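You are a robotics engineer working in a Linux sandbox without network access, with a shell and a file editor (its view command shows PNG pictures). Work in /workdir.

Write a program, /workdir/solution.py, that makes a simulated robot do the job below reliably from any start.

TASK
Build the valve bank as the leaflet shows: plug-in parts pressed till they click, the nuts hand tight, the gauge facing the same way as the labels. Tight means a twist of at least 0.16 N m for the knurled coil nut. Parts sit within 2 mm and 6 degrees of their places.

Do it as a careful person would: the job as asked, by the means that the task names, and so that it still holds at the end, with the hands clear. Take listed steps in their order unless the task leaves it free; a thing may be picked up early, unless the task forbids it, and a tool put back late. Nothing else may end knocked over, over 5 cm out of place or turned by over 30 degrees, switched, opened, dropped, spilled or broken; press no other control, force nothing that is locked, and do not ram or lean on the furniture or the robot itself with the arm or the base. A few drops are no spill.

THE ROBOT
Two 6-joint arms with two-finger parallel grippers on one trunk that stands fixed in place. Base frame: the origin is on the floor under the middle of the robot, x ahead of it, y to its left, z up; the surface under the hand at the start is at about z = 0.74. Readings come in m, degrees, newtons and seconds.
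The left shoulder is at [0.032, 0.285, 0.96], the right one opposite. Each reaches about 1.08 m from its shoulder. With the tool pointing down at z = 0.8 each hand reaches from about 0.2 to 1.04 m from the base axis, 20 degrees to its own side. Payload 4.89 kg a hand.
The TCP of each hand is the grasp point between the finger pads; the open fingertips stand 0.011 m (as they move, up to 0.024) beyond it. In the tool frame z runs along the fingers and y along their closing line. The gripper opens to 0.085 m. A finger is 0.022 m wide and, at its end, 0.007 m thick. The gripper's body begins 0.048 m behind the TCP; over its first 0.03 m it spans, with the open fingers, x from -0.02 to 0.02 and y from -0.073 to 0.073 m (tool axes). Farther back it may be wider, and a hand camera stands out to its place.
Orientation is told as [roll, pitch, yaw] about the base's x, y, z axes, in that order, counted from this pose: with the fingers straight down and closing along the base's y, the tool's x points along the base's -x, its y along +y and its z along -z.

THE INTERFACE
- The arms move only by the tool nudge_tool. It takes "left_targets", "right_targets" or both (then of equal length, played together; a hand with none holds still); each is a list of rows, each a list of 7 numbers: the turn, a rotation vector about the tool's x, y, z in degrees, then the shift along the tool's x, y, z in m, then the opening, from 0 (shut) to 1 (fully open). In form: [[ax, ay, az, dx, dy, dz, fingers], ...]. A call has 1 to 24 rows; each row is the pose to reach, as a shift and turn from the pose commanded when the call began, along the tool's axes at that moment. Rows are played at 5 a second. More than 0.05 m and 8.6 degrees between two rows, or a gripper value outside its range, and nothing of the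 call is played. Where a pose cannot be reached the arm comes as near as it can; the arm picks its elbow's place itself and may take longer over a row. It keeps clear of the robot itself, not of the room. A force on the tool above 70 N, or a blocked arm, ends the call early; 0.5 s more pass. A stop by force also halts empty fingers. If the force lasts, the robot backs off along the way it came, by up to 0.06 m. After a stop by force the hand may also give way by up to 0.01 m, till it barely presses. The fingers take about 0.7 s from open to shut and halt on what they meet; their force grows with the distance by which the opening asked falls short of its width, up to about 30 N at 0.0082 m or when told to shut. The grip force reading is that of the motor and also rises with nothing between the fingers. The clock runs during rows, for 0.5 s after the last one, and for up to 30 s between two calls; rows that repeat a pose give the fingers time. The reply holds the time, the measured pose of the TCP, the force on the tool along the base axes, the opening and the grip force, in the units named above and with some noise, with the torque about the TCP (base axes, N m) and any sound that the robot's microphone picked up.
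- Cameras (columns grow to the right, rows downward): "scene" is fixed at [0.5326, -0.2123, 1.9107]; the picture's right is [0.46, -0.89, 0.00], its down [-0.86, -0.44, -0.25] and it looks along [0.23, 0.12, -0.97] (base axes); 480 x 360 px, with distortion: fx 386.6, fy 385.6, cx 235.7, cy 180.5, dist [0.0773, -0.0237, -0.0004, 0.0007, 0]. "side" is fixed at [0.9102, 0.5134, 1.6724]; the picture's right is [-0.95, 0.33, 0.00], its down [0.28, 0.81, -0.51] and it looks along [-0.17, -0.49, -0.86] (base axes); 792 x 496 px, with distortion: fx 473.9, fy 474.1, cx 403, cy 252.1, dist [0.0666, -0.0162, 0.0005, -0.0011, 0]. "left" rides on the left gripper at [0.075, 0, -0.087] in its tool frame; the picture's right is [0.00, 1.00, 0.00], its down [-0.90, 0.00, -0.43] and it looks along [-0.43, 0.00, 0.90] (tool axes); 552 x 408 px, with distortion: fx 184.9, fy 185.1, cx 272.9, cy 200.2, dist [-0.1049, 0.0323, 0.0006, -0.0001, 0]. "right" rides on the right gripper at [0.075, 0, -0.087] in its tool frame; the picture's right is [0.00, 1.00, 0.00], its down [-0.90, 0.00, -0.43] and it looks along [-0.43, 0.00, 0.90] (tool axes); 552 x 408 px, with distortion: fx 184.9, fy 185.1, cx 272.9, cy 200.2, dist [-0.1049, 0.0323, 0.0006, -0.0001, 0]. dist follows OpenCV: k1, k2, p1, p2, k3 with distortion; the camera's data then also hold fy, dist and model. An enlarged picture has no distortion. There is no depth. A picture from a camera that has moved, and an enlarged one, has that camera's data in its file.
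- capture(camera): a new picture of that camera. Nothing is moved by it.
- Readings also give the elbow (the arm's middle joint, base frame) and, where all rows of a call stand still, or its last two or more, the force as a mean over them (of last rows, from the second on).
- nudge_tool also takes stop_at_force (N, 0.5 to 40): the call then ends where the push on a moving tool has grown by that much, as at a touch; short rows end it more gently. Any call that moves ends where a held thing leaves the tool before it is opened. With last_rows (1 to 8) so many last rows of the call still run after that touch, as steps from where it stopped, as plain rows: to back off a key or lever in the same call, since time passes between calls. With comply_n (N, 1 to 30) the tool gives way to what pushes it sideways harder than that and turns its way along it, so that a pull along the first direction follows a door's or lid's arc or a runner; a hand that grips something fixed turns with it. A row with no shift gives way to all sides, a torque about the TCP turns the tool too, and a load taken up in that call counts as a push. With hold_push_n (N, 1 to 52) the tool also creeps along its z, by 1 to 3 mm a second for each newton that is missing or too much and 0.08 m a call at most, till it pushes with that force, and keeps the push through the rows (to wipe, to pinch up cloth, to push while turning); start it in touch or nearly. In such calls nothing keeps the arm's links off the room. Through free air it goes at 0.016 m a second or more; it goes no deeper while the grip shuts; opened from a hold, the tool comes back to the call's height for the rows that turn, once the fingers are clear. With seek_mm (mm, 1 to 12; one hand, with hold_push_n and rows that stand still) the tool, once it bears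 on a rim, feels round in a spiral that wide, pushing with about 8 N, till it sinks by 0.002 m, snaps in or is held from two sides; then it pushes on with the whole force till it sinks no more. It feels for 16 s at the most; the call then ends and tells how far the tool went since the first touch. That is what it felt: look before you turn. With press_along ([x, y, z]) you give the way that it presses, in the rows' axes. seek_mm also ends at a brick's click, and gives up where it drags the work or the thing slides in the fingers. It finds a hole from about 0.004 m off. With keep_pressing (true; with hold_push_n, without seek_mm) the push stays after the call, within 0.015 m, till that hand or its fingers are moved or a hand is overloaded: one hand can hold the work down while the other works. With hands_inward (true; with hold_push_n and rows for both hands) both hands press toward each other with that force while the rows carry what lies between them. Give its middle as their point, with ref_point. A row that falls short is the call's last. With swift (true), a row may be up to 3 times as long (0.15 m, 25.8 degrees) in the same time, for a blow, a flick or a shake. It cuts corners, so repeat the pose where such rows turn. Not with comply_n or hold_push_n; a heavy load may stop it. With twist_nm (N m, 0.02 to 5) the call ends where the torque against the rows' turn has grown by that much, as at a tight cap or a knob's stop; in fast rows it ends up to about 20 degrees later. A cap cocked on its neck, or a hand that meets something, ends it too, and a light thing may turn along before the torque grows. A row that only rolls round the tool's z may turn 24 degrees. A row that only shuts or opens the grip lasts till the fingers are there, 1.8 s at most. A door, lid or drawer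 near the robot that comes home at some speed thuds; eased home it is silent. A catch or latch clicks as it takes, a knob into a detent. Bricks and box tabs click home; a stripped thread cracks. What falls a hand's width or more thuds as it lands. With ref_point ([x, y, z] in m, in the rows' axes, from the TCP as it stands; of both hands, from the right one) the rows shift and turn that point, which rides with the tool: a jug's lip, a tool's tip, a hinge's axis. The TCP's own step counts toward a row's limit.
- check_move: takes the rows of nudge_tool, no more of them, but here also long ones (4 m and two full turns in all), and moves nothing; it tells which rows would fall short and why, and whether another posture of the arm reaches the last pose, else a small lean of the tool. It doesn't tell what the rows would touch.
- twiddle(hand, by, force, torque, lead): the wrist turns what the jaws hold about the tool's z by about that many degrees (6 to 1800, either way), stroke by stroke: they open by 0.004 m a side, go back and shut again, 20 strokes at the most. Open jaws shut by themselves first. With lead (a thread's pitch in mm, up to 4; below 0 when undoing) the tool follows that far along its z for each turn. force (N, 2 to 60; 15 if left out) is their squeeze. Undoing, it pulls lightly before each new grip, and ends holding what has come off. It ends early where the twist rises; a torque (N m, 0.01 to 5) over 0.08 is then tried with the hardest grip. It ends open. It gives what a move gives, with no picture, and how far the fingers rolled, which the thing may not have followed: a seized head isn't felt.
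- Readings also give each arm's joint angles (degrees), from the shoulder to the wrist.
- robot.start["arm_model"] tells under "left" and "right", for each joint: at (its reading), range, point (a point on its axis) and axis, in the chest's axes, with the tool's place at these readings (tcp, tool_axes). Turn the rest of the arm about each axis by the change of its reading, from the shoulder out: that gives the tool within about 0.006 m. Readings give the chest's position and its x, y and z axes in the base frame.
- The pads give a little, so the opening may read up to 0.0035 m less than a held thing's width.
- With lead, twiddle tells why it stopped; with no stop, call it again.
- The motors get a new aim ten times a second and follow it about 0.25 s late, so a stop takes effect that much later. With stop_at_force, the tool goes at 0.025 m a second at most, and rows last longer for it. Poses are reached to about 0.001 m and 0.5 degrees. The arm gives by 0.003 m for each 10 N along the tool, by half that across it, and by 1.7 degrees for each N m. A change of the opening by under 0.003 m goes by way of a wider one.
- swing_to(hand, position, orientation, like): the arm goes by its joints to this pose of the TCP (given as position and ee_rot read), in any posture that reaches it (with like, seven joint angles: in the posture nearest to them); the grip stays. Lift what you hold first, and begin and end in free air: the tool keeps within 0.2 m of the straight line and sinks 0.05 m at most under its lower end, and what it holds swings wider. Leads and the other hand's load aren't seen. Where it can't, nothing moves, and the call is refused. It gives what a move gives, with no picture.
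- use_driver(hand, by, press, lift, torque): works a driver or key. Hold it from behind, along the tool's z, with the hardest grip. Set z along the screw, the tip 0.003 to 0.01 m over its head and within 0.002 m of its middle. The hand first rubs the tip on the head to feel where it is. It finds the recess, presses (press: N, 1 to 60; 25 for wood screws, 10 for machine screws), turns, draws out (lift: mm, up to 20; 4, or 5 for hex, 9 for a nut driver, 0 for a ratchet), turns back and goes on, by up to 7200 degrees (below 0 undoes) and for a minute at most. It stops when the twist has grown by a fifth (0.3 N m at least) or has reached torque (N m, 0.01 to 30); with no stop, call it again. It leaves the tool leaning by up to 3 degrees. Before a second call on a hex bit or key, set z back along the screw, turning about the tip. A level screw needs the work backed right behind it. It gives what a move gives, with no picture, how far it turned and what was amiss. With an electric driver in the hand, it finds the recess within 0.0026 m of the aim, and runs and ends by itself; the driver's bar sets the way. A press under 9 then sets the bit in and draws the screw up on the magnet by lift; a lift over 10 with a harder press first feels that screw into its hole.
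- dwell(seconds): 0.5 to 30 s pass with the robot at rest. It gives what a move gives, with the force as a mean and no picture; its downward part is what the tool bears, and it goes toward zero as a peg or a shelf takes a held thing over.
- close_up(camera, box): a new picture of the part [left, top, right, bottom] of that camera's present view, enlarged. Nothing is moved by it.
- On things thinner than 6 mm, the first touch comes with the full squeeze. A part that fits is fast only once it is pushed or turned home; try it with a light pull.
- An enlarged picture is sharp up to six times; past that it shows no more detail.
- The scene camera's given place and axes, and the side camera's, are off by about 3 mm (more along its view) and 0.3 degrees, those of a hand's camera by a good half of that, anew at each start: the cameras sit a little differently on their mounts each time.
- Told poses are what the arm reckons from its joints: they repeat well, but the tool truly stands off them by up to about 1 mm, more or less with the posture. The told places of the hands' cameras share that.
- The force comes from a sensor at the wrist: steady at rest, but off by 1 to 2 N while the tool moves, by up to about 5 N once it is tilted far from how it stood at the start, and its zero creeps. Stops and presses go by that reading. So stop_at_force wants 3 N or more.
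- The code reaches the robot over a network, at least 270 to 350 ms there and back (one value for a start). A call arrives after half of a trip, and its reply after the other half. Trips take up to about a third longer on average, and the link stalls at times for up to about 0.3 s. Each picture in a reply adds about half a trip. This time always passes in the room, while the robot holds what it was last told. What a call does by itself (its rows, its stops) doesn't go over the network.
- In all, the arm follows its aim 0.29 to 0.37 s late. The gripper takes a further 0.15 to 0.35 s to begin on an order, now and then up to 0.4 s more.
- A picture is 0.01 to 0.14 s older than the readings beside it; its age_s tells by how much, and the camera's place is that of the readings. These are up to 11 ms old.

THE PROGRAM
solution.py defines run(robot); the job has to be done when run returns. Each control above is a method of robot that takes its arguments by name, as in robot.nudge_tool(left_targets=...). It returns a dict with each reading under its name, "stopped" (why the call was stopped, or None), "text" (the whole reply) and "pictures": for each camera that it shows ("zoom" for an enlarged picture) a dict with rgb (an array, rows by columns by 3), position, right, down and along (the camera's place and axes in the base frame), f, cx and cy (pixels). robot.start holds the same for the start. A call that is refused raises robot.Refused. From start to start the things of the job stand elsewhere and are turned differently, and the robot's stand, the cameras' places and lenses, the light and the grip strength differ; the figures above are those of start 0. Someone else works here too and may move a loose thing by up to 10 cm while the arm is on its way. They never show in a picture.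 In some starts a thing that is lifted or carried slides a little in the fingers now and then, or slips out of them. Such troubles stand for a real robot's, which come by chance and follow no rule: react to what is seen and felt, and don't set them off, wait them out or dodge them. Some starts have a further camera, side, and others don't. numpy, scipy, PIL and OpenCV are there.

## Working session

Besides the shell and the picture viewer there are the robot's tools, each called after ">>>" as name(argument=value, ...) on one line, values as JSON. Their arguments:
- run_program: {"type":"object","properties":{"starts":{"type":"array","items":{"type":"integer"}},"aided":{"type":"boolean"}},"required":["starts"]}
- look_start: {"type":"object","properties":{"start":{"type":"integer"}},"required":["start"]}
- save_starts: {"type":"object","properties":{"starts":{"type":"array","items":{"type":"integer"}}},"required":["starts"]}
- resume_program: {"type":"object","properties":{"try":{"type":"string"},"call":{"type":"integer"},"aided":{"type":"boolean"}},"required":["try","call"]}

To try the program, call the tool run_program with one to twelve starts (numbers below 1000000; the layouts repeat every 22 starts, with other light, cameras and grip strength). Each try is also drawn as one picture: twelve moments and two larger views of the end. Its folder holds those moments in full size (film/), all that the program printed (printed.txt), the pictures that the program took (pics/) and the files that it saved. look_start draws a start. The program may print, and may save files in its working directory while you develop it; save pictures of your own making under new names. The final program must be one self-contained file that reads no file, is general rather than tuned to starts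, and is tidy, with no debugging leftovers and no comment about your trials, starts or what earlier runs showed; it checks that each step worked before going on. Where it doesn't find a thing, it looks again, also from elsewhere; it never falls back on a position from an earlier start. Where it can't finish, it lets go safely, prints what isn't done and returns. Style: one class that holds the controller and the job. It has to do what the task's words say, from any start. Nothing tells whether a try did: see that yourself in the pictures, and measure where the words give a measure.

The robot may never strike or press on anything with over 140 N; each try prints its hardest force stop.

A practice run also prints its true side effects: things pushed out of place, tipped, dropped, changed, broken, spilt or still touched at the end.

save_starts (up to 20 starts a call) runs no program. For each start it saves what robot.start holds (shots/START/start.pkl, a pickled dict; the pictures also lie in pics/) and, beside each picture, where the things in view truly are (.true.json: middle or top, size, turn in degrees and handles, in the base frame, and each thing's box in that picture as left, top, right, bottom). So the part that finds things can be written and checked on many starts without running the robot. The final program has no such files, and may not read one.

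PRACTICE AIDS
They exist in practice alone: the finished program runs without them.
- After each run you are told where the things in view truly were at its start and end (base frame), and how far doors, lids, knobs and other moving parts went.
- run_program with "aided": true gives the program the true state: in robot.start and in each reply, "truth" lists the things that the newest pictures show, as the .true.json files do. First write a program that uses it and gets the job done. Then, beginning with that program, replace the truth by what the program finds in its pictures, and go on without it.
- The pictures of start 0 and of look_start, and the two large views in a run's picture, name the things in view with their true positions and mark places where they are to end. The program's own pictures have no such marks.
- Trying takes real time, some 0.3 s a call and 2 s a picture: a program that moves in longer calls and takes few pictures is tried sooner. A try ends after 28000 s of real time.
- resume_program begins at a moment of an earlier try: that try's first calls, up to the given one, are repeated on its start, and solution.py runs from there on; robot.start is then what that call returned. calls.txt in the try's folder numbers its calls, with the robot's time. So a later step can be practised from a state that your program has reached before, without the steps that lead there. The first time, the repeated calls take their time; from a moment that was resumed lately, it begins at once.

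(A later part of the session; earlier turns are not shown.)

```bash
cd /workdir && cat src/c_arm.py src/c_kinds.py src/d_view.py
```

```text
# ---------------------------------------------------------------- the arms and grippers

SIDES = {"left": 1, "right": -1}
DOWN = np.diag([-1.0, 1, -1, 1])
CAMERA = shift(0.0751, 0, -0.0874) @ turn(Y, -25.52) @ turn(Z, 90)
FULL_GAP = 0.0853
SHOULDER = np.array([0.06, 0.42, 0.96])
UPPER_ARM, FOREARM, WRIST_ASIDE, WRIST_AHEAD, WRIST_TO_TCP = 0.425, 0.392, 0.134, 0.1, 0.242


def tip_reach(gap):
    """How far the fingertips stand beyond the TCP at this opening."""
    return np.sqrt(0.0575 ** 2 - (0.037 - (FULL_GAP - gap) / 2) ** 2) - 0.0332


def pad_solids(gap):
    inner, tip = gap / 2 / MM, tip_reach(gap) / MM
    outline = [(11, tip - 37.4)] + [(5.9 + 5.1 * np.cos(a), tip - 5.1 + 5.1 * np.sin(a)) for a in np.linspace(0, np.pi / 2, 5)]
    return [("dark", np.array([(way * x, side * y, z) for y in (inner, inner + 6.55) for way in (-1, 1) for x, z in outline]))
            for side in (-1, 1)]


@lru_cache(maxsize=None)
def gripper(gap_mm):
    """The gripper with its camera, in the tool frame."""
    inner, tip = gap_mm / 2, tip_reach(gap_mm * MM) / MM
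    elbow_y, elbow_z = np.interp(gap_mm, (0, 34, 85), (55, 61, 66)), np.interp(gap_mm, (0, 34, 85), (-66, -74, -90))
    finger = [(11, [(inner, tip), (inner + 7, tip), (inner, tip - 38), (inner + 7, tip - 38)]),
              (8, [(inner + 7, tip - 5), (inner + 12.5, tip - 8), (inner + 7, tip - 40), (inner + 13.5, tip - 40)]),
              (13.5, [(inner + 7, tip - 38), (inner + 28, tip - 46), (inner + 32, tip - 52), (inner + 7, tip - 54),
                      (elbow_y + 7, elbow_z + 3), (elbow_y + 5, elbow_z - 7), (30, -90)]),
              (19.5, [(inner + 1, tip - 41), (inner + 12, tip - 39), (inner + 14, tip - 47), (7, -80), (19, -86)])]
    solids = [np.array([(x, side * y, z) for x in (-half, half) for y, z in outline])
              for half, outline in finger for side in (-1, 1)]
    solids += [np.vstack([box((-16, 16), (-21, 21), (-48,)), box((-20, 20), (-42, 42), (-78, -98))]),
               lathe((38, -96), (40, -200), sides=12), box((-58, -30), (-19, 19), (-82, -126)),
               np.array([(x, y, z) for y in (-22, 22) for x, z in ((65, -92), (87, -82), (100, -108), (77, -120))]),
               box((36, 70), (-8, 8), (-102, -129))]
    return shape(*[("dark", corners) for corners in solids], spacing=2.8)


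def posture(hand, poses):
    """How the arm stands for each of the tool poses, with its elbow up."""
    side = SIDES[hand]
    shoulder = SHOULDER * [1, side, 1]
    axis = poses[..., :3, 2]
    wrist = poses[..., :3, 3] - WRIST_TO_TCP * axis
    away = wrist - shoulder
    swing = np.radians(heading(away)) + side * np.arcsin(np.minimum(WRIST_ASIDE / length(away[..., :2]), 1))
    ahead = np.stack([np.cos(swing), np.sin(swing), np.zeros_like(swing)], -1)
    aside = np.cross(Z, ahead)
    outward = unit(np.cross(axis, aside))
    reach = wrist - WRIST_AHEAD * outward - shoulder
    span = np.hypot((reach * ahead).sum(-1), reach[..., 2])
    bend = angle_of((span ** 2 - UPPER_ARM ** 2 - FOREARM ** 2) / (2 * UPPER_ARM * FOREARM))
    rise = np.arctan2(reach[..., 2], (reach * ahead).sum(-1)) + np.radians(bend) * FOREARM / (UPPER_ARM + FOREARM)
    elbow = shoulder + UPPER_ARM * (np.cos(rise)[..., None] * ahead + np.sin(rise)[..., None] * Z)
    roll = np.degrees(np.arctan2((poses[..., :3, 1] * outward).sum(-1), -(poses[..., :3, 0] * outward).sum(-1)))
    return Record(bend=bend, roll=roll, lean=90 - angle_of((axis * aside).sum(-1)), wrist=wrist, outward=outward,
                  knuckle=shoulder + reach, outer=side * aside, elbow=elbow, ahead=ahead)


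def reachable(hand, poses, least_bend=14):
    arm = posture(hand, poses)
    return (arm.bend > least_bend) & (arm.bend < 150) & (np.abs(arm.roll) < 170) & (np.abs(arm.lean) < 62)


def with_roll(hand, pose, roll):
    """The pose rolled about the tool's axis till the arm's last joint stands at this angle."""
    return pose @ turn(Z, roll - posture(hand, pose).roll)


# ---------------------------------------------------------------- how the parts lie and how they are held

def grips(closings, width, point, reach, leans, cost=0, aside=0, approach=-Z, sink=0):
    """Ways to hold a part, as tool poses in its frame.

    The fingers close along one of the closings on the point and reach so far beyond it. They come along the approach,
    leaning about the closing line; a leaning finger's lower corner is moved aside, toward the point. With sink, they
    go so much deeper if they can, till they brush what the part lies on.
    """
    made = []
    for closing, lean in product([way * closing for closing in closings for way in (1, -1)],
                                 sorted({way * lean for lean in leans for way in (1, -1)})):
        centre = frame(closing, approach, point * MM) @ turn(Y, lean)
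        offset = shift(aside * MM * np.clip(lean / 20, -1, 1), 0, reach * MM - tip_reach(width * MM))
        made.append(Record(pose=centre @ offset, centre=centre, width=width * MM, cost=cost, sink=sink * MM))
    return made


def squared(pose, grip):
    """A part's pose in the tool frame once the closing fingers have centred it and set it square between them."""
    centre = inverse(grip.pose) @ grip.centre
    error = inverse(centre) @ pose @ grip.centre
    kept = shift(error[0, 3], 0, error[2, 3]) @ turn(Y, rotation_between(np.eye(4), error)[1])
    return centre @ kept @ inverse(grip.centre)


def gasket_grips():
    spans = [(Y, 32, 0 * X, 0), (X, 54, 0 * X, 0.4), (Y, 32, 15 * X, 0.6), (Y, 32, -15 * X, 0.6),
             (X, 54, 9 * Y, 0.8), (X, 54, -9 * Y, 0.8)]
    return [grip for closing, width, point, cost in spans for height, extra, sink in ((4.1, 0, 0), (5.7, 1.5, 1.2))
            for grip in grips([closing], width, point + height * Z, 5.1, LEANS, cost + extra, 5.9, sink=sink)]


def block_grips():
    spans = [(Y, 30, 0 * X, 0), (X, 52, 0 * X, 0), (Y, 30, 17 * X, 1), (Y, 30, -17 * X, 1),
             (X, 52, 9 * Y, 1), (X, 52, -9 * Y, 1)]
    return [grip for closing, width, point, cost in spans
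            for grip in grips([closing], width, point + 9 * Z, 5, LEANS + (135, 180), cost, 6)]


def valve_grips():
    return (grips([Y], 30, 19 * Z, 7, LEANS) + grips([Y], 30, 22 * Z, 6, LEANS[:3], 0.15)
            + grips([Y], 30, 13 * Z, 7, (90,), 0.5) + grips([X], 72, 15 * Z, 6, LEANS + (90,), 1)
            + grips(ROUND, 10, 45 * Z, 6, LEANS, 1))


def stem_grips(width, height):
    return (grips(ROUND, width, height * Z, 7, LEANS[:3]) + grips(ROUND, width, height * Z, 5, LEANS[3:5])
            + grips(ROUND, width, (height + 1) * Z, 4, LEANS[5:], 0.3)
            + grips(ROUND, width, (height + 2) * Z, 4.5, (36, 45, 135), 0.4, -6.5)
            + grips(ROUND, width, (height + 3.5) * Z, 4.5, (90,), 0.6))


def gauge_grips():
    centre, diameters = 2.8 * X + 42 * Z, [turn(X, slope)[:3, 1] for slope in (0, 15, -15, 25, -25, 35, -35)]
    return (grips(diameters, 41.8, centre, 5, (0, 12, 24, 36, 45, 54), approach=X)
            + grips(diameters, 41.8, centre, 5, (0, 24, 36, 45, 54), approach=-X)
            + grips([X], 21.8, centre, 8, LEANS + (65, 90))
            + grips([Z], 62.9, 31.4 * Z, 6, (0, 12, 24, 36, 45), 0.5, approach=X))


def nut_grips(closings, leans):
    return grips(closings, NUT_WIDTH / MM, 7.5 * Z, 4.5, leans, aside=6.5)


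def kind_of_part(paints, rests, symmetry, entry, top, ways, clicks=True, reversible=False):
    """What the job needs to know of a kind of part.

    rests: each side on which it may lie, with the angle after which it looks the same again as it turns on the bench.
    symmetry: that angle at its seat. entry: how high above its seat it begins to go on. top: the height of its top
    and the opening of the fingers that press on it. ways: its grips. A reversible part fits either way up.
    """
    return Record(paints=paints, rests=rests, symmetry=symmetry, entry=entry * MM, top=top, grips=ways, clicks=clicks,
                  reversible=reversible)


ROUND = [toward(angle) for angle in range(0, 180, 15)]
LEANS = (0, 6, 12, 20, 28, 36, 45, 54)
STANDS, FLAT, LIES = (-Z, 1), (-Z, 180), (Y, 360)
NUT_WIDTH = 26 * MM
KINDS = {
    "gasket": kind_of_part(["orange"], [FLAT], 180, 11, (3, 0), gasket_grips(), clicks=False, reversible=True),
    **{colour + " valve": kind_of_part([colour], [FLAT, LIES], 180, 8, (26, 14), valve_grips())
       for colour in ("red", "blue", "green")},
    "blanking block": kind_of_part(["dark"], [FLAT, LIES, (X, 360)], 180, 8, (16, 0), block_grips()),
    "coil": kind_of_part(["dark"], [STANDS, LIES], 15, 41, (30, 14), grips(ROUND, 32, 18 * Z, 7, LEANS),
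                         clicks=False, reversible=True),
    "nut": kind_of_part(["yellow"], [STANDS, LIES], 15, 11, (12, 8), nut_grips(ROUND, LEANS),
                        clicks=False, reversible=True),
    "silencer": kind_of_part(["orange"], [STANDS, LIES], 60, 11, (43, 0), stem_grips(14.9, 27)),
    "coupling": kind_of_part(["red"], [STANDS, LIES, (Z, 1)], 60, 11, (35.7, 0), stem_grips(14.7, 28.5)),
    "gauge": kind_of_part(["white", "dark"], [(X, 360), (-X, 360), ((0, 0.91, -0.42), 360), ((0, -0.91, -0.42), 360)],
                          360, 11, (62.9, 0), gauge_grips()),
}
STEPS = [(kind, shift(x * MM, y * MM, z * MM) @ turn(Z, yaw)) for kinds, places, z, yaw in [
    (["gasket"] * 4, [(0, y) for y in STATIONS.values()], 0, 0),
    (["red valve", "blue valve", "green valve", "blanking block"], [(0, y) for y in STATIONS.values()], 3, 0),
    (["coil"] * 3, [(0, y) for y in STATIONS.values()], 29, 0),
    (["nut"] * 3, [(0, y) for y in STATIONS.values()], 59, 0),
    (["silencer", "silencer", "coupling"], PORTS[:3], -11, 30),
    (["gauge"], PORTS[3:], -11, 0)] for kind, (x, y) in zip(kinds, places)]


def topmost(step):
    """The steps up to this one whose parts lie on top and can pass a push on to a latch, the nearest to it first."""
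    tops = {tuple(seat[:2, 3]): number for number, (kind, seat) in enumerate(STEPS[:step + 1]) if kind != "gasket"}
    return sorted(tops.values(), key=lambda number: length((STEPS[number][1] - STEPS[step][1])[:2, 3]))


# ---------------------------------------------------------------- pictures

def camera_pose(picture):
    return frame(picture["down"], picture["along"], picture["position"])


def make_view(picture, pose):
    """An enlarged picture, which has no distortion, taken from the pose."""
    rgb = np.asarray(picture["rgb"])
    tone = cv2.GaussianBlur(np.log(rgb.astype(np.float32) + 40), (0, 0), 0.8)
    brightness = tone.mean(2, keepdims=True)
    return Record(pose=pose, eye=pose[:3, 3], rgb=rgb, size=np.array(rgb.shape[1::-1]), blockers=[],
                  focal=np.array([picture["f"], picture.get("fy", picture["f"])]),
                  centre=np.array([picture["cx"], picture["cy"]]), tone=0.8 * brightness + 2.2 * (tone - brightness))


def project(view, points):
    local = (points - view.pose[:3, 3]) @ view.pose[:3, :3]
    return local[..., :2] / np.maximum(local[..., 2:], MM) * view.focal + view.centre


def in_picture(view, pixels, border=0):
    return ((pixels >= border) & (pixels < view.size - 1 - border)).all(-1)


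def unblocked(view, points, margin=1.2 * MM):
    clear = np.ones(len(points), bool)
    for form, pose in view.blockers:
        back = inverse(pose)
        clear &= ~hides(form, carry(back, points), carry(back, view.eye), margin)
    return clear


def model_edges(view, form, pose):
    """The shape's outlines and sharp edges as they would show: points, pixels, normals in the picture, weights."""
    eye = carry(inverse(pose), view.eye)
    sight = eye - form.points
    first, second = (form.first * sight).sum(1) > 0, (form.second * sight).sum(1) > 0
    index = np.flatnonzero((first != second) | (first & form.sharp))
    index = index[in_picture(view, project(view, carry(pose, form.points[index])), 4)]
    index = index[~hides(form, form.points[index], eye, -0.15 * MM)]
    index = index[unblocked(view, carry(pose, form.points[index]))]
    points = carry(pose, form.points[index])
    pixels = project(view, points)
    along = project(view, points + form.tangents[index] @ pose[:3, :3].T * 1e-4) - pixels
    across_sight = length(np.cross(form.tangents[index], unit(sight[index])))
    return points, pixels, unit(along[:, ::-1] * [1, -1]), form.weights[index] * across_sight


def picture_edges(view, pixels, normals, reach):
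    """How far along each normal the picture's nearest clear edge lies, and how much it counts (0 to 1)."""
    steps = np.arange(-int(reach) - 3, int(reach) + 4)
    line = pixels[:, None] + steps[:, None] * normals[:, None]
    side = normals[:, None, ::-1] * [1, -1]
    profile = sum(cv2.remap(view.tone, (line + k * side).astype(np.float32), None, cv2.INTER_LINEAR,
                            borderMode=cv2.BORDER_REPLICATE) for k in (-1.5, 0, 1.5)) / 3
    slope = length(profile[:, 2:] - profile[:, :-2]) / 2
    a, b, c = slope[:, :-2], slope[:, 1:-1], slope[:, 2:]
    merit = np.where((b >= a) & (b > c), b * np.exp(-0.5 * (steps[2:-2] / reach) ** 2), 0)
    best = merit.argmax(1)
    a, b, c, merit = (values[np.arange(len(best)), best] for values in (a, b, c, merit))
    offset = steps[2:-2][best] + np.clip(0.5 * (a - c) / np.minimum(a - 2 * b + c, -1e-6), -0.5, 0.5)
    return offset, np.clip((np.where(merit > 0, b, 0) - 0.02) / 0.05, 0, 1)


def best_of(fits):
    """Of (pose, merit) pairs, the one with the highest merit."""
    return max(fits, key=lambda found: found[1])


def fit(views, form, pose, spread, axes=np.eye(4), reaches=(10, 6, 4, 3, 2, 2)):
    """Moves the pose till the shape's edges lie on those of the pictures.

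    spread is how far it may be off along and about the given axes (mm and degrees). Returns the pose and the share
    of its edges that were found.
    """
    freedom = np.kron(np.eye(2), axes[:3, :3].T) * np.array(spread, float)[:, None]
    total, share = np.zeros(6), 0.0
    for reach in reaches:
        pivot = carry(pose, form.middle)
        rates, offsets, strengths, weights = [], [], [], []
        for view in views:
            points, pixels, normals, weight = model_edges(view, form, pose)
            if len(points):
                motion = freedom[:, None, :3] * MM + np.cross(np.radians(freedom[:, None, 3:]), points - pivot)
                rates.append(((project(view, points + motion * 1e-3) - pixels) * normals).sum(-1).T * 1e3)
                offset, strength = picture_edges(view, pixels, normals, reach)
                offsets.append(offset), strengths.append(strength), weights.append(weight)
        if not rates:
            return pose, 0.0
        rates, offsets, strengths, weights = map(np.concatenate, (rates, offsets, strengths, weights))
        step = np.zeros(6)
        for _ in range(6):
            trust = weights * strengths / (1 + ((offsets - rates @ step) / (reach / 3)) ** 2) / (2 * reach)
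            step = np.linalg.solve(rates.T @ (rates * trust[:, None]) + np.eye(6), rates.T @ (trust * offsets) - total)
        total += step
        change = step @ freedom
        pose = moved(turned(pose, change[3:], pivot), change[:3] * MM)
        share = (weights * np.sqrt(strengths) * (np.abs(offsets - rates @ step) < 1.5)).sum() / weights.sum()
    return pose, share
```

```bash
cd /workdir && cat src/e_find.py
```

```text
# ---------------------------------------------------------------- telling things by colour and outline

HUES = {"wood": (22, 38, 0.3), "red": (-15, 12, 0.45), "orange": (12, 29, 0.6), "brass": (38, 50, 0.35),
        "yellow": (50, 66, 0.42), "green": (100, 160, 0.45), "blue": (223, 250, 0.45)}
PAINT = {name: number for number, name in enumerate(["hidden", "metal", "bench", "white", "dark", *HUES])}


def bench_colour(views):
    """The colour that one camera gives the grey bench, which fills most of its views."""
    pixels = np.vstack([view.rgb[::4, ::4].reshape(-1, 3) for view in views]).astype(float) + 1
    tints = pixels / pixels.mean(1, keepdims=True)
    return np.median(pixels[length(tints - np.median(tints, 0)) < 0.06], 0)


def paints(view, bench):
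    """The number of the paint in each pixel."""
    balanced = cv2.GaussianBlur((view.rgb / bench).astype(np.float32), (0, 0), 0.8)
    hue, saturation, value = cv2.split(cv2.cvtColor(balanced, cv2.COLOR_RGB2HSV))
    found = np.select([value < 0.58, saturation > 0.3, value > 1.33, value > 0.68],
                      [PAINT[name] for name in ("dark", "metal", "white", "bench")], PAINT["metal"]).astype(np.uint8)
    for name, (low, high, least) in HUES.items():
        dimmest = 0.45 if name == "wood" else 0.3
        found[((hue - low) % 360 < high - low) & (saturation > least) & (value > dimmest)] = PAINT[name]
    for form, pose in view.blockers:
        found[silhouette(view, form, pose, 3)] = PAINT["hidden"]
    return found


def render(view, form, pose, corner=(0, 0), size=None):
    """The paints of a shape as the view would show them, in a window of the picture."""
    canvas = np.zeros(tuple(view.size if size is None else size)[::-1], np.uint8)
    solids = [carry(pose, corners) for corners in form.corners]
    for number in np.argsort([-length(corners.mean(0) - view.eye) for corners in solids]):
        if ((solids[number] - view.eye) @ view.pose[:3, 2]).min() > 0.01:
            outline = cv2.convexHull(((project(view, solids[number]) - corner) * 16).astype(np.int32))
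            cv2.fillConvexPoly(canvas, outline, PAINT[form.colours[number]], shift=4)
    return canvas


def grown(mask, pixels):
    disc = cv2.getStructuringElement(cv2.MORPH_ELLIPSE, (2 * abs(pixels) + 1,) * 2)
    return (cv2.dilate if pixels > 0 else cv2.erode)(mask.astype(np.uint8), disc) > 0


def silhouette(view, form, pose, margin=0):
    return grown(render(view, form, pose), margin)


def on_level(view, pixels, height):
    """Where the pixels' lines of sight meet a level plane."""
    rays = np.concatenate([(pixels - view.centre) / view.focal, np.ones_like(pixels[..., :1])], -1) @ view.pose[:3, :3].T
    return view.eye + rays * (height - view.eye[2]) / np.minimum(rays[..., 2:], -1e-3)


def match(view, paint, form, pose, leeway=(0, 0)):
    """Slides the shape over its level, by up to so many pixels, to where the paints suit it best.

    Returns that pose and how well they suit, up to 1.
    """
    middle = carry(pose, form.middle)
    rim = int(max(2, 3 * MM * view.focal[0] / ((middle - view.eye) @ view.pose[:3, 2])))
    outline = project(view, carry(pose, form.hull))
    corner = np.floor(outline.min(0)).astype(int) - rim - 2
    size = np.minimum(np.ceil(outline.max(0)).astype(int) + rim + 3 - corner, 2 * view.size)
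    drawn = render(view, form, pose, corner, size)
    outside = ~grown(drawn, 1)
    leeway = np.array(leeway, int)
    window = cv2.warpAffine(paint, np.hstack([np.eye(2), (leeway - corner)[:, None]]), tuple(size + 2 * leeway),
                            flags=cv2.INTER_NEAREST, borderValue=PAINT["metal"])
    numbers, areas = np.unique(drawn[drawn > PAINT["metal"]], return_counts=True)
    weights = np.zeros(len(PAINT))
    weights[numbers] = areas ** -0.3 / (areas ** 0.7).sum()
    layers = [(0.4 * (window == PAINT["hidden"]) - 0.3 * (window == PAINT["bench"]), weights[drawn])]
    layers += [(window == number, weights[number] * ((drawn == number) - 0.6 * (grown(drawn == number, rim + 1) & outside)))
               for number in numbers]
    merit = sum(cv2.matchTemplate(np.float32(seen), np.float32(wanted), cv2.TM_CCORR) for seen, wanted in layers)
    _, best, _, where = cv2.minMaxLoc(merit)
    place = on_level(view, project(view, middle) + where - leeway, middle[2])
    return moved(pose, place - middle), best


def resting(form, down, place, yaw=0):
    """The shape's pose with this side down and its middle above the place."""
    up = -unit(down)
    pose = turn(Z, yaw) @ inverse(frame(Y if abs(up[1]) < 0.7 else Z, up))
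    return moved(pose, place - [*carry(pose, form.middle)[:2], carry(pose, form.hull)[:, 2].min()])


def mosaic(views, height):
    """The paints of all views laid out on a level, and a view from far above that shows them so."""
    plan = Record(pose=frame(-X, -Z, (0.88, -0.15, height + 20)), size=np.array([640, 320]), focal=np.full(2, 8000.0))
    plan.eye, plan.centre = plan.pose[:3, 3], plan.size / 2
    points = on_level(plan, np.indices(plan.size).T.astype(float), height)
    paint, nearest = np.full(points.shape[:2], PAINT["metal"], np.uint8), np.full(points.shape[:2], np.inf)
    for view in views:
        seen = cv2.remap(view.paint, project(view, points).astype(np.float32), None, cv2.INTER_NEAREST)
        distance = np.where(seen > 0, length(points - view.eye), np.inf)
        paint, nearest = np.where(distance < nearest, seen, paint), np.minimum(distance, nearest)
    return plan, paint


def showing(views, form, pose, share=0.9):
    """The views that show at least that share of the shape."""
    outline = carry(pose, form.hull)
    return [view for view in views if in_picture(view, project(view, outline), 3).mean() > share
            and unblocked(view, outline[::7]).mean() > 0.7]


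def find_fixture(views, form, base, level, yaws):
    """The pose of a large thing whose origin is at the height base and whose paints lie near the level."""
    plan, paint = mosaic(views, level)
    if "wood" in form.colours:
        paint[paint == PAINT["orange"]] = PAINT["wood"]
    start = shift(*plan.eye[:2], base)
    pose, suits = best_of(match(plan, paint, form, start @ turn(Z, yaw), plan.size / 2) for yaw in yaws)
    pose, share = fit(views, form, pose, (8, 8, 0, 0, 0, 4), reaches=(12, 8, 6, 4, 3, 2))
    return pose if suits > 0.25 and share > 0.35 else None


def follow_fixture(views, form, pose):
    """The pose of a loose wooden fixture, which is sought afresh if it doesn't show where it was."""
    views = showing(views, form, pose, 0.3)
    if not views or fit(views, form, pose, (1, 1, 0, 0, 0, 0.5), reaches=(3, 2))[1] > 0.35:
        return pose
    found = find_fixture(views, form, TABLE, TABLE + 0.015, range(-90, 90, 6))
    return pose if found is None else found


def find_leaflet(views, manifold):
    """The leaflet's pose, from the long white edge on which it stands."""
    plan, paint = mosaic(views, TABLE)
    white = np.float32((paint == PAINT["white"]) & ~silhouette(plan, MANIFOLD, manifold, 10))
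    strip, found = shape(("white", box((0, 20), (-210, 210), (0, 1))), spacing=20), []
    for yaw in range(-45, 46, 2):
        pose = shift(*plan.eye[:2], TABLE) @ turn(Z, yaw)
        behind, before = (render(plan, strip, pose @ shift(x), plan.centre - 100, (200, 200)) > 0 for x in (0, -0.02))
        _, best, _, where = cv2.minMaxLoc(cv2.filter2D(white, -1, np.float32(behind) - before, borderType=0))
        found.append((best / behind.sum(), yaw, on_level(plan, np.array(where), TABLE)))
    suits, yaw, place = max(found, key=lambda entry: entry[0])
    pose, share = fit(views, LEAFLET, shift(*place) @ turn(Z, yaw), (5, 20, 0, 0, 0, 2), reaches=(20, 12, 8, 6, 4, 3))
    return pose if suits > 0.2 and share > 0.35 else None


def unexplained(view, things):
    """The view's paints, with those hidden that these things account for."""
    paint = view.paint.copy()
    for form, pose in things:
        drawn = render(view, form, pose)
        for number in np.unique(drawn[drawn > 0]):
            shown = PAINT["white"] if number == PAINT["metal"] else number
            paint[grown(drawn == number, 4) & (paint == shown)] = PAINT["metal"]
        if form is LEAFLET:
            paint[grown(drawn, 3)] = PAINT["hidden"]
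    return np.where(paint == PAINT["wood"], np.uint8(PAINT["orange"]), paint)


def patches(view, paint, name):
    """The middle of each patch of one paint that may belong to a part, and how far it spreads, in pixels."""
    per_mm = MM * view.focal[0] / (view.eye[2] - TABLE)
    core = grown(paint == PAINT[name], -max(1, round((5 if name in ("dark", "white") else 1) * per_mm)))
    _, _, boxes, middles = cv2.connectedComponentsWithStats(core.astype(np.uint8))
    return [(middle, max(width, height) / 2) for (_, _, width, height, area), middle in zip(boxes[1:], middles[1:])
            if area > 6 * per_mm ** 2 and max(width, height) < 130 * per_mm]


def standing_places(view, pixel, supports):
    """Where a part that shows in the pixel may stand: on the table or on one of the (shape, pose) supports."""
    places = []
    for form, pose in supports:
        level = carry(pose, form.corners[-1 if form is RACK else 0])[:, 2].max()
        place = on_level(view, pixel, level + 0.008)
        if depth_in(form, carry(inverse(pose), np.array([*place[:2], level - 0.013]))) > -0.006:
            places.append(place - [0, 0, 0.008])
    return places + [on_level(view, pixel, TABLE + 0.012) - [0, 0, 0.012]]


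def loose_part(kind, pose, tumbled=False, merit=1.0):
    """A part that isn't fitted yet. A tumbled one doesn't rest squarely on the bench or on a fixture."""
    return Record(kind=kind, pose=pose, tumbled=tumbled, merit=merit, examined=False, accessible=False)


def things_of(parts):
    return [(SHAPES[part.kind], part.pose) for part in parts]


def among(views, things, form, pose):
    """The views, knowing which of the (shape, pose) things may stand in front of this shape."""
    distances = [length(carry(place, other.middle) - carry(pose, form.middle)) for other, place in things]
    near = [(other, place) for (other, place), distance in zip(things, distances)
            if 0.012 * (other is form) < distance < form.radius + other.radius + 0.08]
    return [Record(**{**vars(view), "blockers": view.blockers + near}) for view in views]


def judge(views, things, kind, pose, tumbled):
    """Fits a part to the views that show it. Its merit tells how well both its edges and its paints suit them."""
    form = SHAPES[kind]
    views = among(showing(views, form, pose), things, form, pose)
    spread, reaches = ((3, 3, 3, 10, 10, 10), (12, 10, 8, 6, 4, 3, 2)) if tumbled else ((3, 3, 0, 0, 0, 8), (8, 6, 4, 3, 2))
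    pose, share = fit(views, form, pose, spread, reaches=reaches)
    suits = np.mean([match(view, view.loose, form, pose, (1, 1))[1] for view in views] or [0])
    return loose_part(kind, pose, tumbled, share ** 1.5 * max(suits, 0) ** 0.5 * (0.85 if tumbled else 1))


def resting_guesses(view, kind, supports):
    """The resting poses of this kind of part that suit the view's patches of paint best."""
    form = SHAPES[kind]
    for middle, spread in [patch for name in KINDS[kind].paints for patch in patches(view, view.loose, name)]:
        for place, (down, period) in product(standing_places(view, middle, supports), KINDS[kind].rests):
            leeway = [min(spread, 40) + form.radius * view.focal[0] / length(place - view.eye)] * 2
            pose, suits = best_of(match(view, view.loose, form, resting(form, down, place, yaw), leeway)
                                  for yaw in range(0, period, 15))
            if suits > 0.3:
                yield pose


def sightings(views, paint):
    """The few points above the bench at which several views show most of a paint that nothing accounts for."""
    points = np.mgrid[0.5:1.2:0.006, -0.9:0.6:0.006, TABLE:TABLE + 0.125:0.006].reshape(3, -1).T
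    total, most = np.zeros((2, len(points)))
    for view in views:
        blur = 7 * MM * view.focal[0] / (view.eye[2] - TABLE)
        shown = cv2.GaussianBlur(np.float32(view.loose == PAINT[paint]), (0, 0), blur)
        pixels = project(view, points)
        columns, rows = np.clip(pixels, 0, view.size - 1).astype(int).T
        votes = shown[rows, columns] * in_picture(view, pixels)
        total, most = total + votes, np.maximum(most, votes)
    agreed = total - most
    for _ in range(3):
        if agreed.max() > 0.1:
            point = points[agreed.argmax()]
            agreed[length(points - point) < 0.035] = 0
            yield point


def attitudes(kind):
    """Turns, some 20 degrees apart, that cover all the ways in which this kind of part can look different."""
    heights = np.linspace(1, -1, 110)
    ups = [np.sqrt(1 - height ** 2) * toward(137.5 * number) + height * Z for number, height in enumerate(heights)
           if height > -0.1 or not KINDS[kind].reversible]
    return [frame(X + 0.01 * Y, up) @ turn(Z, spin) for up in ups
            for spin in (range(0, KINDS[kind].symmetry, 20) if KINDS[kind].symmetry > 60 else [0])]


def tumbled_guesses(views, kind):
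    """The poses of this kind of part, turned in any way, that suit the paints in several views best."""
    form, paints_seen = SHAPES[kind], KINDS[kind].paints[-1]
    painted = form.skin[np.array(form.colours)[form.solid] == paints_seen].mean(0)
    for point in sightings(views, paints_seen):
        near = [view for view in views if in_picture(view, project(view, point), 20)]
        near = sorted(near, key=lambda view: length(view.eye - point))[:5]
        found = []
        for attitude in attitudes(kind):
            pose = shift(*point) @ attitude @ shift(*-painted)
            middle, suits = carry(pose, form.middle), 0
            weight, pull = 0.02 * np.eye(3), np.zeros(3)
            for view in near:
                slid, merit = match(view, view.loose, form, pose, [0.014 * view.focal[0] / length(point - view.eye)] * 2)
                sight = unit(middle - view.eye)
                across = (np.eye(3) - np.outer(sight, sight)) * max(merit, 0) ** 2
                weight, pull, suits = weight + across, pull + across @ (slid - pose)[:3, 3], suits + merit
            found.append((moved(pose, np.linalg.solve(weight, pull)), suits))
        yield from (pose for pose, _ in sorted(found, key=lambda entry: -entry[1])[:10])


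def overlap(a, b):
    """How deep two (shape, pose) things reach into each other outside their holes."""
    distance = length(carry(a[1], a[0].middle) - carry(b[1], b[0].middle))
    if not 8 * MM < distance < a[0].radius + b[0].radius:
        return np.inf if distance <= 8 * MM else 0

    def solid(form, points):
        return (length(points[:, None, :2] - form.bores) > 7 * MM).all(1)

    depths = [0]
    for (form, pose), (other, place) in ((a, b), (b, a)):
        points = carry(inverse(pose) @ place, other.skin[solid(other, other.skin)])
        depths.append(depth_in(form, points[solid(form, points)]).max(initial=0))
    return max(depths)


def spot(views, wanted, fixed, hints=()):
    """Finds loose parts, at most those in the list of wanted kinds, around and on the fixed (shape, pose) things.

    hints are parts as they were last known.
    """
    supports = [thing for thing in fixed if any(thing[0] is form for form in (MANIFOLD, RACK, HOLDER))]
    parts, wanted = [], list(wanted)
    for least in (0.55, 0.28):
        things = fixed + things_of(parts)
        for view in views:
            view.loose = unexplained(view, things)
        guesses = [(part.kind, part.pose, part.tumbled) for part in hints if part.kind in wanted]
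        for kind in sorted(set(wanted)):
            guesses += [(kind, pose, False) for view in views for pose in resting_guesses(view, kind, supports)]
            guesses += [(kind, pose, True) for pose in (tumbled_guesses(views, kind) if least < 0.5 else ())]
        found = [judge(views, things, *guess) for guess in guesses]
        for part in sorted(found, key=lambda part: -part.merit - 0.1 * part.pose[2, 2] * (not part.tumbled)):
            depth = (2.5 if part.tumbled else 1.4) * MM
            sunk = TABLE - carry(part.pose, SHAPES[part.kind].hull)[:, 2].min()
            if part.merit > least and part.kind in wanted and sunk < depth and all(
                    overlap(*things_of([part]), other) < depth for other in fixed + things_of(parts)):
                parts.append(part)
                wanted.remove(part.kind)
    return parts
```

```bash
cd /workdir && cat src/f_plan.py
```

```text
# ---------------------------------------------------------------- keeping clear of things

Trouble = RuntimeError
MAP_CORNER, MAP_SIZE = np.array([0.4, -1.0]), np.array([1000, 1750])
FITS = [Record(room=9, slack=6 * MM, cost=0), Record(room=5, slack=5 * MM, cost=0.15),
        Record(room=3, slack=3.5 * MM, cost=0.45), Record(room=1, slack=2 * MM, cost=1.3)]
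TRAVEL_ROOM, ARM_RADIUS = 15, 45
GATE, HOVER = 0.02, 0.045
ROW_SHIFT, ROW_TURN = 0.04, 8


def cells(points):
    return np.clip(np.round((points[..., :2] - MAP_CORNER) / MM).astype(int), 0, MAP_SIZE - 1)


def height_maps(things):
    """For each margin in mm, the height in each 1 mm cell of the (shape, pose) things widened by that margin."""
    heights = np.full(MAP_SIZE, TABLE, np.float32)
    for form, pose in things:
        extra = 8 * MM if form is LEAFLET else 0
        for corners, planes in zip(form.corners, form.planes):
            corners, planes = carry(pose, corners), planes @ inverse(pose)
            low, high = cells(corners.min(0) - extra), cells(corners.max(0) + extra) + 1
            places = np.mgrid[low[0]:high[0], low[1]:high[1]].transpose(1, 2, 0) * MM + MAP_CORNER
            rise = np.where(np.abs(planes[:, 2]) < 1e-4, 1e-4, planes[:, 2])
            levels = (extra - places @ planes[:, :2].T - planes[:, 3]) / rise
            top, window = levels[..., rise > 0].min(-1), heights[low[0]:high[0], low[1]:high[1]]
            np.maximum(window, top, out=window, where=top >= levels[..., rise < 0].max(-1))
    maps, reached = {0: heights}, 0
    for room in sorted([tier.room for tier in FITS] + [TRAVEL_ROOM, ARM_RADIUS]):
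        outline = cv2.MORPH_RECT if room == ARM_RADIUS else cv2.MORPH_ELLIPSE
        maps[room] = cv2.dilate(maps[reached], cv2.getStructuringElement(outline, (2 * (room - reached) + 1,) * 2))
        reached = room
    return maps


def height_over(heights, points):
    return points[..., 2] - heights[tuple(np.moveaxis(cells(points), -1, 0))]


@lru_cache(maxsize=None)
def gripper_points(gap_mm):
    form = gripper(gap_mm)
    return np.vstack([form.hull, form.points[::2], form.skin])


def arm_clear(maps, hand, pose):
    arm = posture(hand, pose)
    forearm_end = arm.knuckle + WRIST_ASIDE * arm.outer
    links = [(arm.wrist + 0.04 * pose[:3, 2], arm.wrist - 0.03 * pose[:3, 2]), (arm.wrist, arm.knuckle - 0.03 * arm.outward),
             (arm.knuckle, forearm_end + 0.03 * arm.outer), (forearm_end, arm.elbow)]
    return height_over(maps[ARM_RADIUS], np.vstack([np.linspace(a, b, 8) for a, b in links])).min() > (ARM_RADIUS + 10) * MM


def hand_clear(maps, pose, gap, room):
    """Whether the gripper has that much room beside it, and beneath all but its fingers."""
    points = gripper_points(round(gap / MM))
    beneath = np.where(points[:, 2] > tip_reach(gap) - 0.03, 0, room * MM)
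    return (height_over(maps[room], carry(pose, points)) > beneath).all()


def gate(pose):
    """The tool's pose once it has left this one by the steepest way up that runs along the finger pads."""
    return moved(pose, GATE * unit(Z - pose[2, 1] * pose[:3, 1]))


def hover(pose):
    return moved(gate(pose), (HOVER - GATE) * Z)


def best_fit(maps, hand, poses, width):
    """The roomiest of the FITS with which the fingers can open at all these tool poses and leave the first."""
    poses = [*poses, gate(poses[0])]
    if all(arm_clear(maps, hand, pose) for pose in poses):
        for tier in FITS:
            if all(hand_clear(maps, pose, gap, tier.room) for pose in poses for gap in (width + 2 * tier.slack, width)):
                return tier
    return None


def easiest(maps, options, width):
    """Of several lists of tool poses, the one that a hand can best take: that hand, the poses and the fingers' slack."""
    def strain(option):
        arm = posture(option[0], np.array(option[1]))
        return angle_of(-option[1][0][2, 2]) / 20 + np.mean(np.maximum(1 - arm.bend / 25, 0) + np.abs(arm.roll) / 900)

    for hand, poses in sorted(product(SIDES, options), key=strain):
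        if reachable(hand, np.array([*poses, hover(poses[0])])).all():
            if tier := best_fit(maps, hand, poses[::3] + poses[-1:], width):
                return hand, poses, tier.slack
    raise Trouble("no hand has room there")


def widest_stroke(maps, seat):
    """The hand, the tool poses and the fingers' slack for the best stroke that turns a nut at this seat."""
    for span in (176, 128, 88, 48):
        strokes = [[seat @ turn(Z, middle + span / 2 - angle) @ grip.pose for angle in range(0, span + 1, ROW_TURN)]
                   for grip in nut_grips([Y], LEANS[:5]) for middle in range(-60, 61, 15)]
        with suppress(Trouble):
            return easiest(maps, strokes, NUT_WIDTH)
    raise Trouble("no hand has room to turn the nut")


def straight(a, b, step=ROW_SHIFT, degrees=ROW_TURN):
    """The poses after a on the straight way to b."""
    count = int(max(length((b - a)[:3, 3]) / step, length(rotation_between(a, b)) / degrees)) + 1
    return [blend(a, b, share) for share in np.arange(1, count + 1) / count]


def glide(hand, a, b):
    """Like straight, but the way round that the arm's last joint allows."""
    rolls = posture(hand, np.array([a, b])).roll

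    def poses(count):
        return [with_roll(hand, frame(Y, (a + (b - a) * share)[:3, 2], (a + (b - a) * share)[:3, 3]),
                          np.interp(share, (0, 1), rolls)) for share in np.linspace(0, 1, count + 1)]

    rough = poses(8)
    turning = max(length(rotation_between(*pair)) for pair in zip(rough, rough[1:])) * 8
    return poses(int(max(length((b - a)[:3, 3]) / ROW_SHIFT, turning / ROW_TURN) * 1.05) + 1)[1:]


def route(maps, hand, start, goal, gap, load=np.zeros((0, 3))):
    """A free way for the tool: up, across over all loose things and down. load holds points of what it carries."""
    points = np.vstack([gripper_points(round(gap / MM)), load])
    lowest = TABLE + (0.08 if length((goal - start)[:2, 3]) > 0.03 else 0)

    def via(end, level, inward):
        return moved(end, Z * max(level - carry(end, points)[:, 2].min(), 0) - inward * posture(hand, end).ahead)

    def free(poses, room, beneath):
        return reachable(hand, np.array(poses), 7).all() and all(
            height_over(maps[room], carry(pose, points)).min() > beneath and arm_clear(maps, hand, pose) for pose in poses)

    @lru_cache(maxsize=None)
    def leaves(number, level, inward):
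        end = (start, goal)[number]
        above = via(end, level, inward)
        return free([above], TRAVEL_ROOM, 0.01) and (not inward or free(straight(end, above, 5 * MM), 3, 0))

    pulls = (0, 0.02, 0.05, 0.1, 0.2)
    for level, first, second in sorted(product(lowest + np.arange(0, 0.25, 0.015), pulls, pulls), key=sum):
        if leaves(0, level, first) and leaves(1, level, second):
            a, b = via(start, level, first), via(goal, level, second)
            across = glide(hand, a, b)
            if free(across + [blend(p, q, 0.5) for p, q in zip([a] + across, across)], TRAVEL_ROOM, 0.01):
                return [*straight(start, a), a, *across, b, *straight(b, goal)]
    return None


# ---------------------------------------------------------------- planning a part's way to its place

def free_places(maps, area):
    """A few places within the area's corners with room to set a part down, those that both arms reach first."""
    inside = cv2.fillConvexPoly(np.zeros(MAP_SIZE, np.uint8), cv2.convexHull(cells(area)[:, ::-1].astype(np.int32)), 1)
    room = cv2.distanceTransform(np.uint8(maps[0] < TABLE + MM), cv2.DIST_L2, 3)[::10, ::10] * MM
    inland = cv2.distanceTransform(inside, cv2.DIST_L2, 3)[::10, ::10] * MM
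    places = np.indices(room.shape).transpose(1, 2, 0) * 0.01 + MAP_CORNER
    left, right = (np.maximum(length(places - SHOULDER[:2] * [1, side]) - 0.85, 0) for side in SIDES.values())
    merit = np.minimum(room, 0.08) + np.minimum(inland, 0.05) - right - left / 2
    merit[(room < 0.045) | (inland == 0)] = -np.inf
    chosen = []
    while len(chosen) < 5 and np.isfinite(merit.max()):
        chosen.append(places[np.unravel_index(merit.argmax(), merit.shape)])
        merit[length(places - chosen[-1]) < 0.08] = -np.inf
    return [np.array([*place, TABLE]) for place in chosen]


def stop_at(pose, cost=0, seat=False, tumbled=False):
    """A pose in which a part is taken or let go."""
    return Record(pose=pose, cost=cost, seat=seat, tumbled=tumbled)


def stopovers(kind, places, hole=None):
    """The poses in which a part may be set down on its way. The gauge may also stand loosely in its hole."""
    shunned = {"gasket": [1], "coil": [0, None], "nut": [0, None], "silencer": [1, 0.5], "coupling": [1, 0.5, 1],
               "gauge": [0, None, None, None]}
    stops = [stop_at(resting(SHAPES[kind], down, place, yaw), cost + 0.03 * number)
             for (down, period), cost in zip(KINDS[kind].rests, shunned.get(kind, [0, 0.3, 0.3])) if cost is not None
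             for number, place in enumerate(places) for yaw in range(0, period, 20)]
    if kind == "gauge" and hole is not None:
        stops += [stop_at(hole @ shift(z=5 * MM) @ turn(Z, yaw), 0.6, tumbled=True) for yaw in range(15, 360, 15)]
    return stops


def seatings(kind, seat):
    """The poses in which a part may be let go at its seat."""
    lift = {"gasket": 2 * MM, "nut": 8 * MM}.get(kind, 0)
    return [stop_at(seat @ shift(z=lift) @ turn(Z, yaw), seat=True) for yaw in range(0, 360, KINDS[kind].symmetry)]


def flipped(kind, pose):
    return pose @ shift(*SHAPES[kind].middle) @ turn(X, 180) @ shift(*-SHAPES[kind].middle)


def likenesses(part):
    """The poses that the part could equally be said to have. A round one gets a grip that closes on a level."""
    poses = [part.pose, flipped(part.kind, part.pose)] if KINDS[part.kind].reversible else [part.pose]
    if abs(part.pose[2, 2]) < 0.99 and KINDS[part.kind].symmetry < 90:
        poses = [pose @ turn(Z, wrap(np.degrees(np.arctan2(pose[2, 1], pose[2, 0])), 15)) for pose in poses]
    return poses


def stands_at(part, seat):
    """The pose that a loose part has when pressed home, if it stands where it begins to go onto this seat."""
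    kind = KINDS[part.kind]
    for pose in likenesses(part):
        local = inverse(seat) @ pose
        yaw = wrap(heading(local[:3, 0]), kind.symmetry)
        if (length(local[:2, 3]) < 3 * MM and abs(local[2, 3]) < kind.entry + 2.5 * MM and local[2, 2] > 0.96
                and (kind.symmetry < 90 or abs(yaw) < 4)):
            return seat @ turn(Z, yaw * (kind.symmetry < 90))
    return None


def stroke(kind, stop):
    """The poses that the part takes in the fingers at this stop: a nut is given its first turn on the stem."""
    return [stop.pose @ turn(Z, -angle) for angle in ((0, 30, 60, 90) if stop.seat and kind == "nut" else (0,))]


def grip_costs(kind, stop, hand, tool, failures):
    """How much each grip is to be shunned at a stop, before the things around are reckoned with."""
    choices = KINDS[kind].grips
    tools = np.array(stroke(kind, stop))[:, None] @ np.array([grip.pose for grip in choices])
    raised = shift(z=HOVER + stop.seat * KINDS[kind].entry / 2) @ tools[:1]
    both = np.concatenate([tools, raised])
    tilt, arm = angle_of(-tools[0, :, 2, 2]), posture(hand, both)
    costs = stop.cost + (tilt / 45) ** 2 * (1 if stop.seat else 0.5) + np.array([grip.cost for grip in choices]) / 2
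    costs += (np.maximum(1 - arm.bend.min(0) / 32, 0) + 0.1 * (arm.roll[0] / 90) ** 2 + 0.2 * (arm.lean[0] / 45) ** 2)
    if tool is not None:
        costs += 0.001 * angle_of((tools[0, :, :3, 1] @ tool[:3, 1])) + 0.1 * (length(tools[0, :, :3, 3] - tool[:3, 3]) > 0.08)
    for pose in (pose for other, pose in failures if other == hand):
        alike = (tools[0, :, :3, :3] * pose[:3, :3]).sum((1, 2)) > 1 + 2 * np.cos(np.radians(18))
        costs += 0.35 * alike * (length(tools[0, :, :2, 3] - pose[:2, 3]) < 0.04)
    slope = np.abs(tools[0, :, 2, 1]) * (not stop.seat)
    costs += (slope > 0.22) * (0.3 + 2 * slope)
    return np.where(reachable(hand, both).all(0) & (tilt < 58) & (slope < 0.66), costs, np.inf)


def plan(maps, part, goals, between, tools, failures=()):
    """The first move on the best way that brings a part to one of the goals, by way of the stops between if need be.

    Grips are tested against the things around only once they lie on the best way. tools holds each hand's pose,
    failures the hands and tool poses with which something has gone wrong.
    """
    starts, choices, form = [stop_at(pose) for pose in likenesses(part)], KINDS[part.kind].grips, SHAPES[part.kind]
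    stops, hands = starts + between + goals, list(SIDES)
    costs = np.array([np.concatenate([grip_costs(part.kind, stop, hand, tools[hand] if number < len(starts) else None, failures)
                                      for hand in hands]) for number, stop in enumerate(stops)], np.float32)
    fits = {}
    for _ in range(4000):
        reached = np.where(np.arange(len(stops)) < len(starts), 0, np.inf).astype(np.float32)
        layers = []
        for _ in range(4):
            holding = reached[:, None] + costs
            arriving = holding.min(0) + costs + 1
            reached = arriving.min(1)
            layers.append((holding, arriving, reached[-len(goals):].min()))
            if min(layer[2] for layer in layers) <= reached.min() + 1:
                break
        last = int(np.argmin([layer[2] for layer in layers]))
        if np.isinf(layers[last][2]):
            return None
        target, moves = len(stops) - len(goals) + layers[last][1][-len(goals):].min(1).argmin(), []
        for holding, arriving, _ in layers[last::-1]:
            hold = arriving[target].argmin()
            moves.insert(0, (holding[:, hold].argmin(), hold, target))
            target = moves[0][0]
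        untested = [(stop, hold) for source, hold, target in moves for stop in (source, target) if (stop, hold) not in fits]
        for stop, hold in untested:
            grip = choices[hold % len(choices)]
            poses = [pose @ grip.pose for pose in stroke(part.kind, stops[stop])]
            fits[stop, hold] = best_fit(maps, hands[hold // len(choices)], poses, grip.width)
            costs[stop, hold] += fits[stop, hold].cost if fits[stop, hold] else np.inf
        if untested:
            continue
        source, hold, target = moves[0]
        hand, grip = hands[hold // len(choices)], choices[hold % len(choices)]
        ends = hover(stops[source].pose @ grip.pose), moved(stops[target].pose @ grip.pose, HOVER * Z)
        if route(maps, hand, *ends, grip.width, carry(inverse(grip.pose), form.skin)):
            return Record(part=part, hand=hand, grip=grip, source=stops[source].pose, target=stops[target], cost=layers[last][2],
                          taking=fits[source, hold].slack, leaving=fits[target, hold].slack, moves=len(moves))
        costs[target, hold] = np.inf
    return None
```

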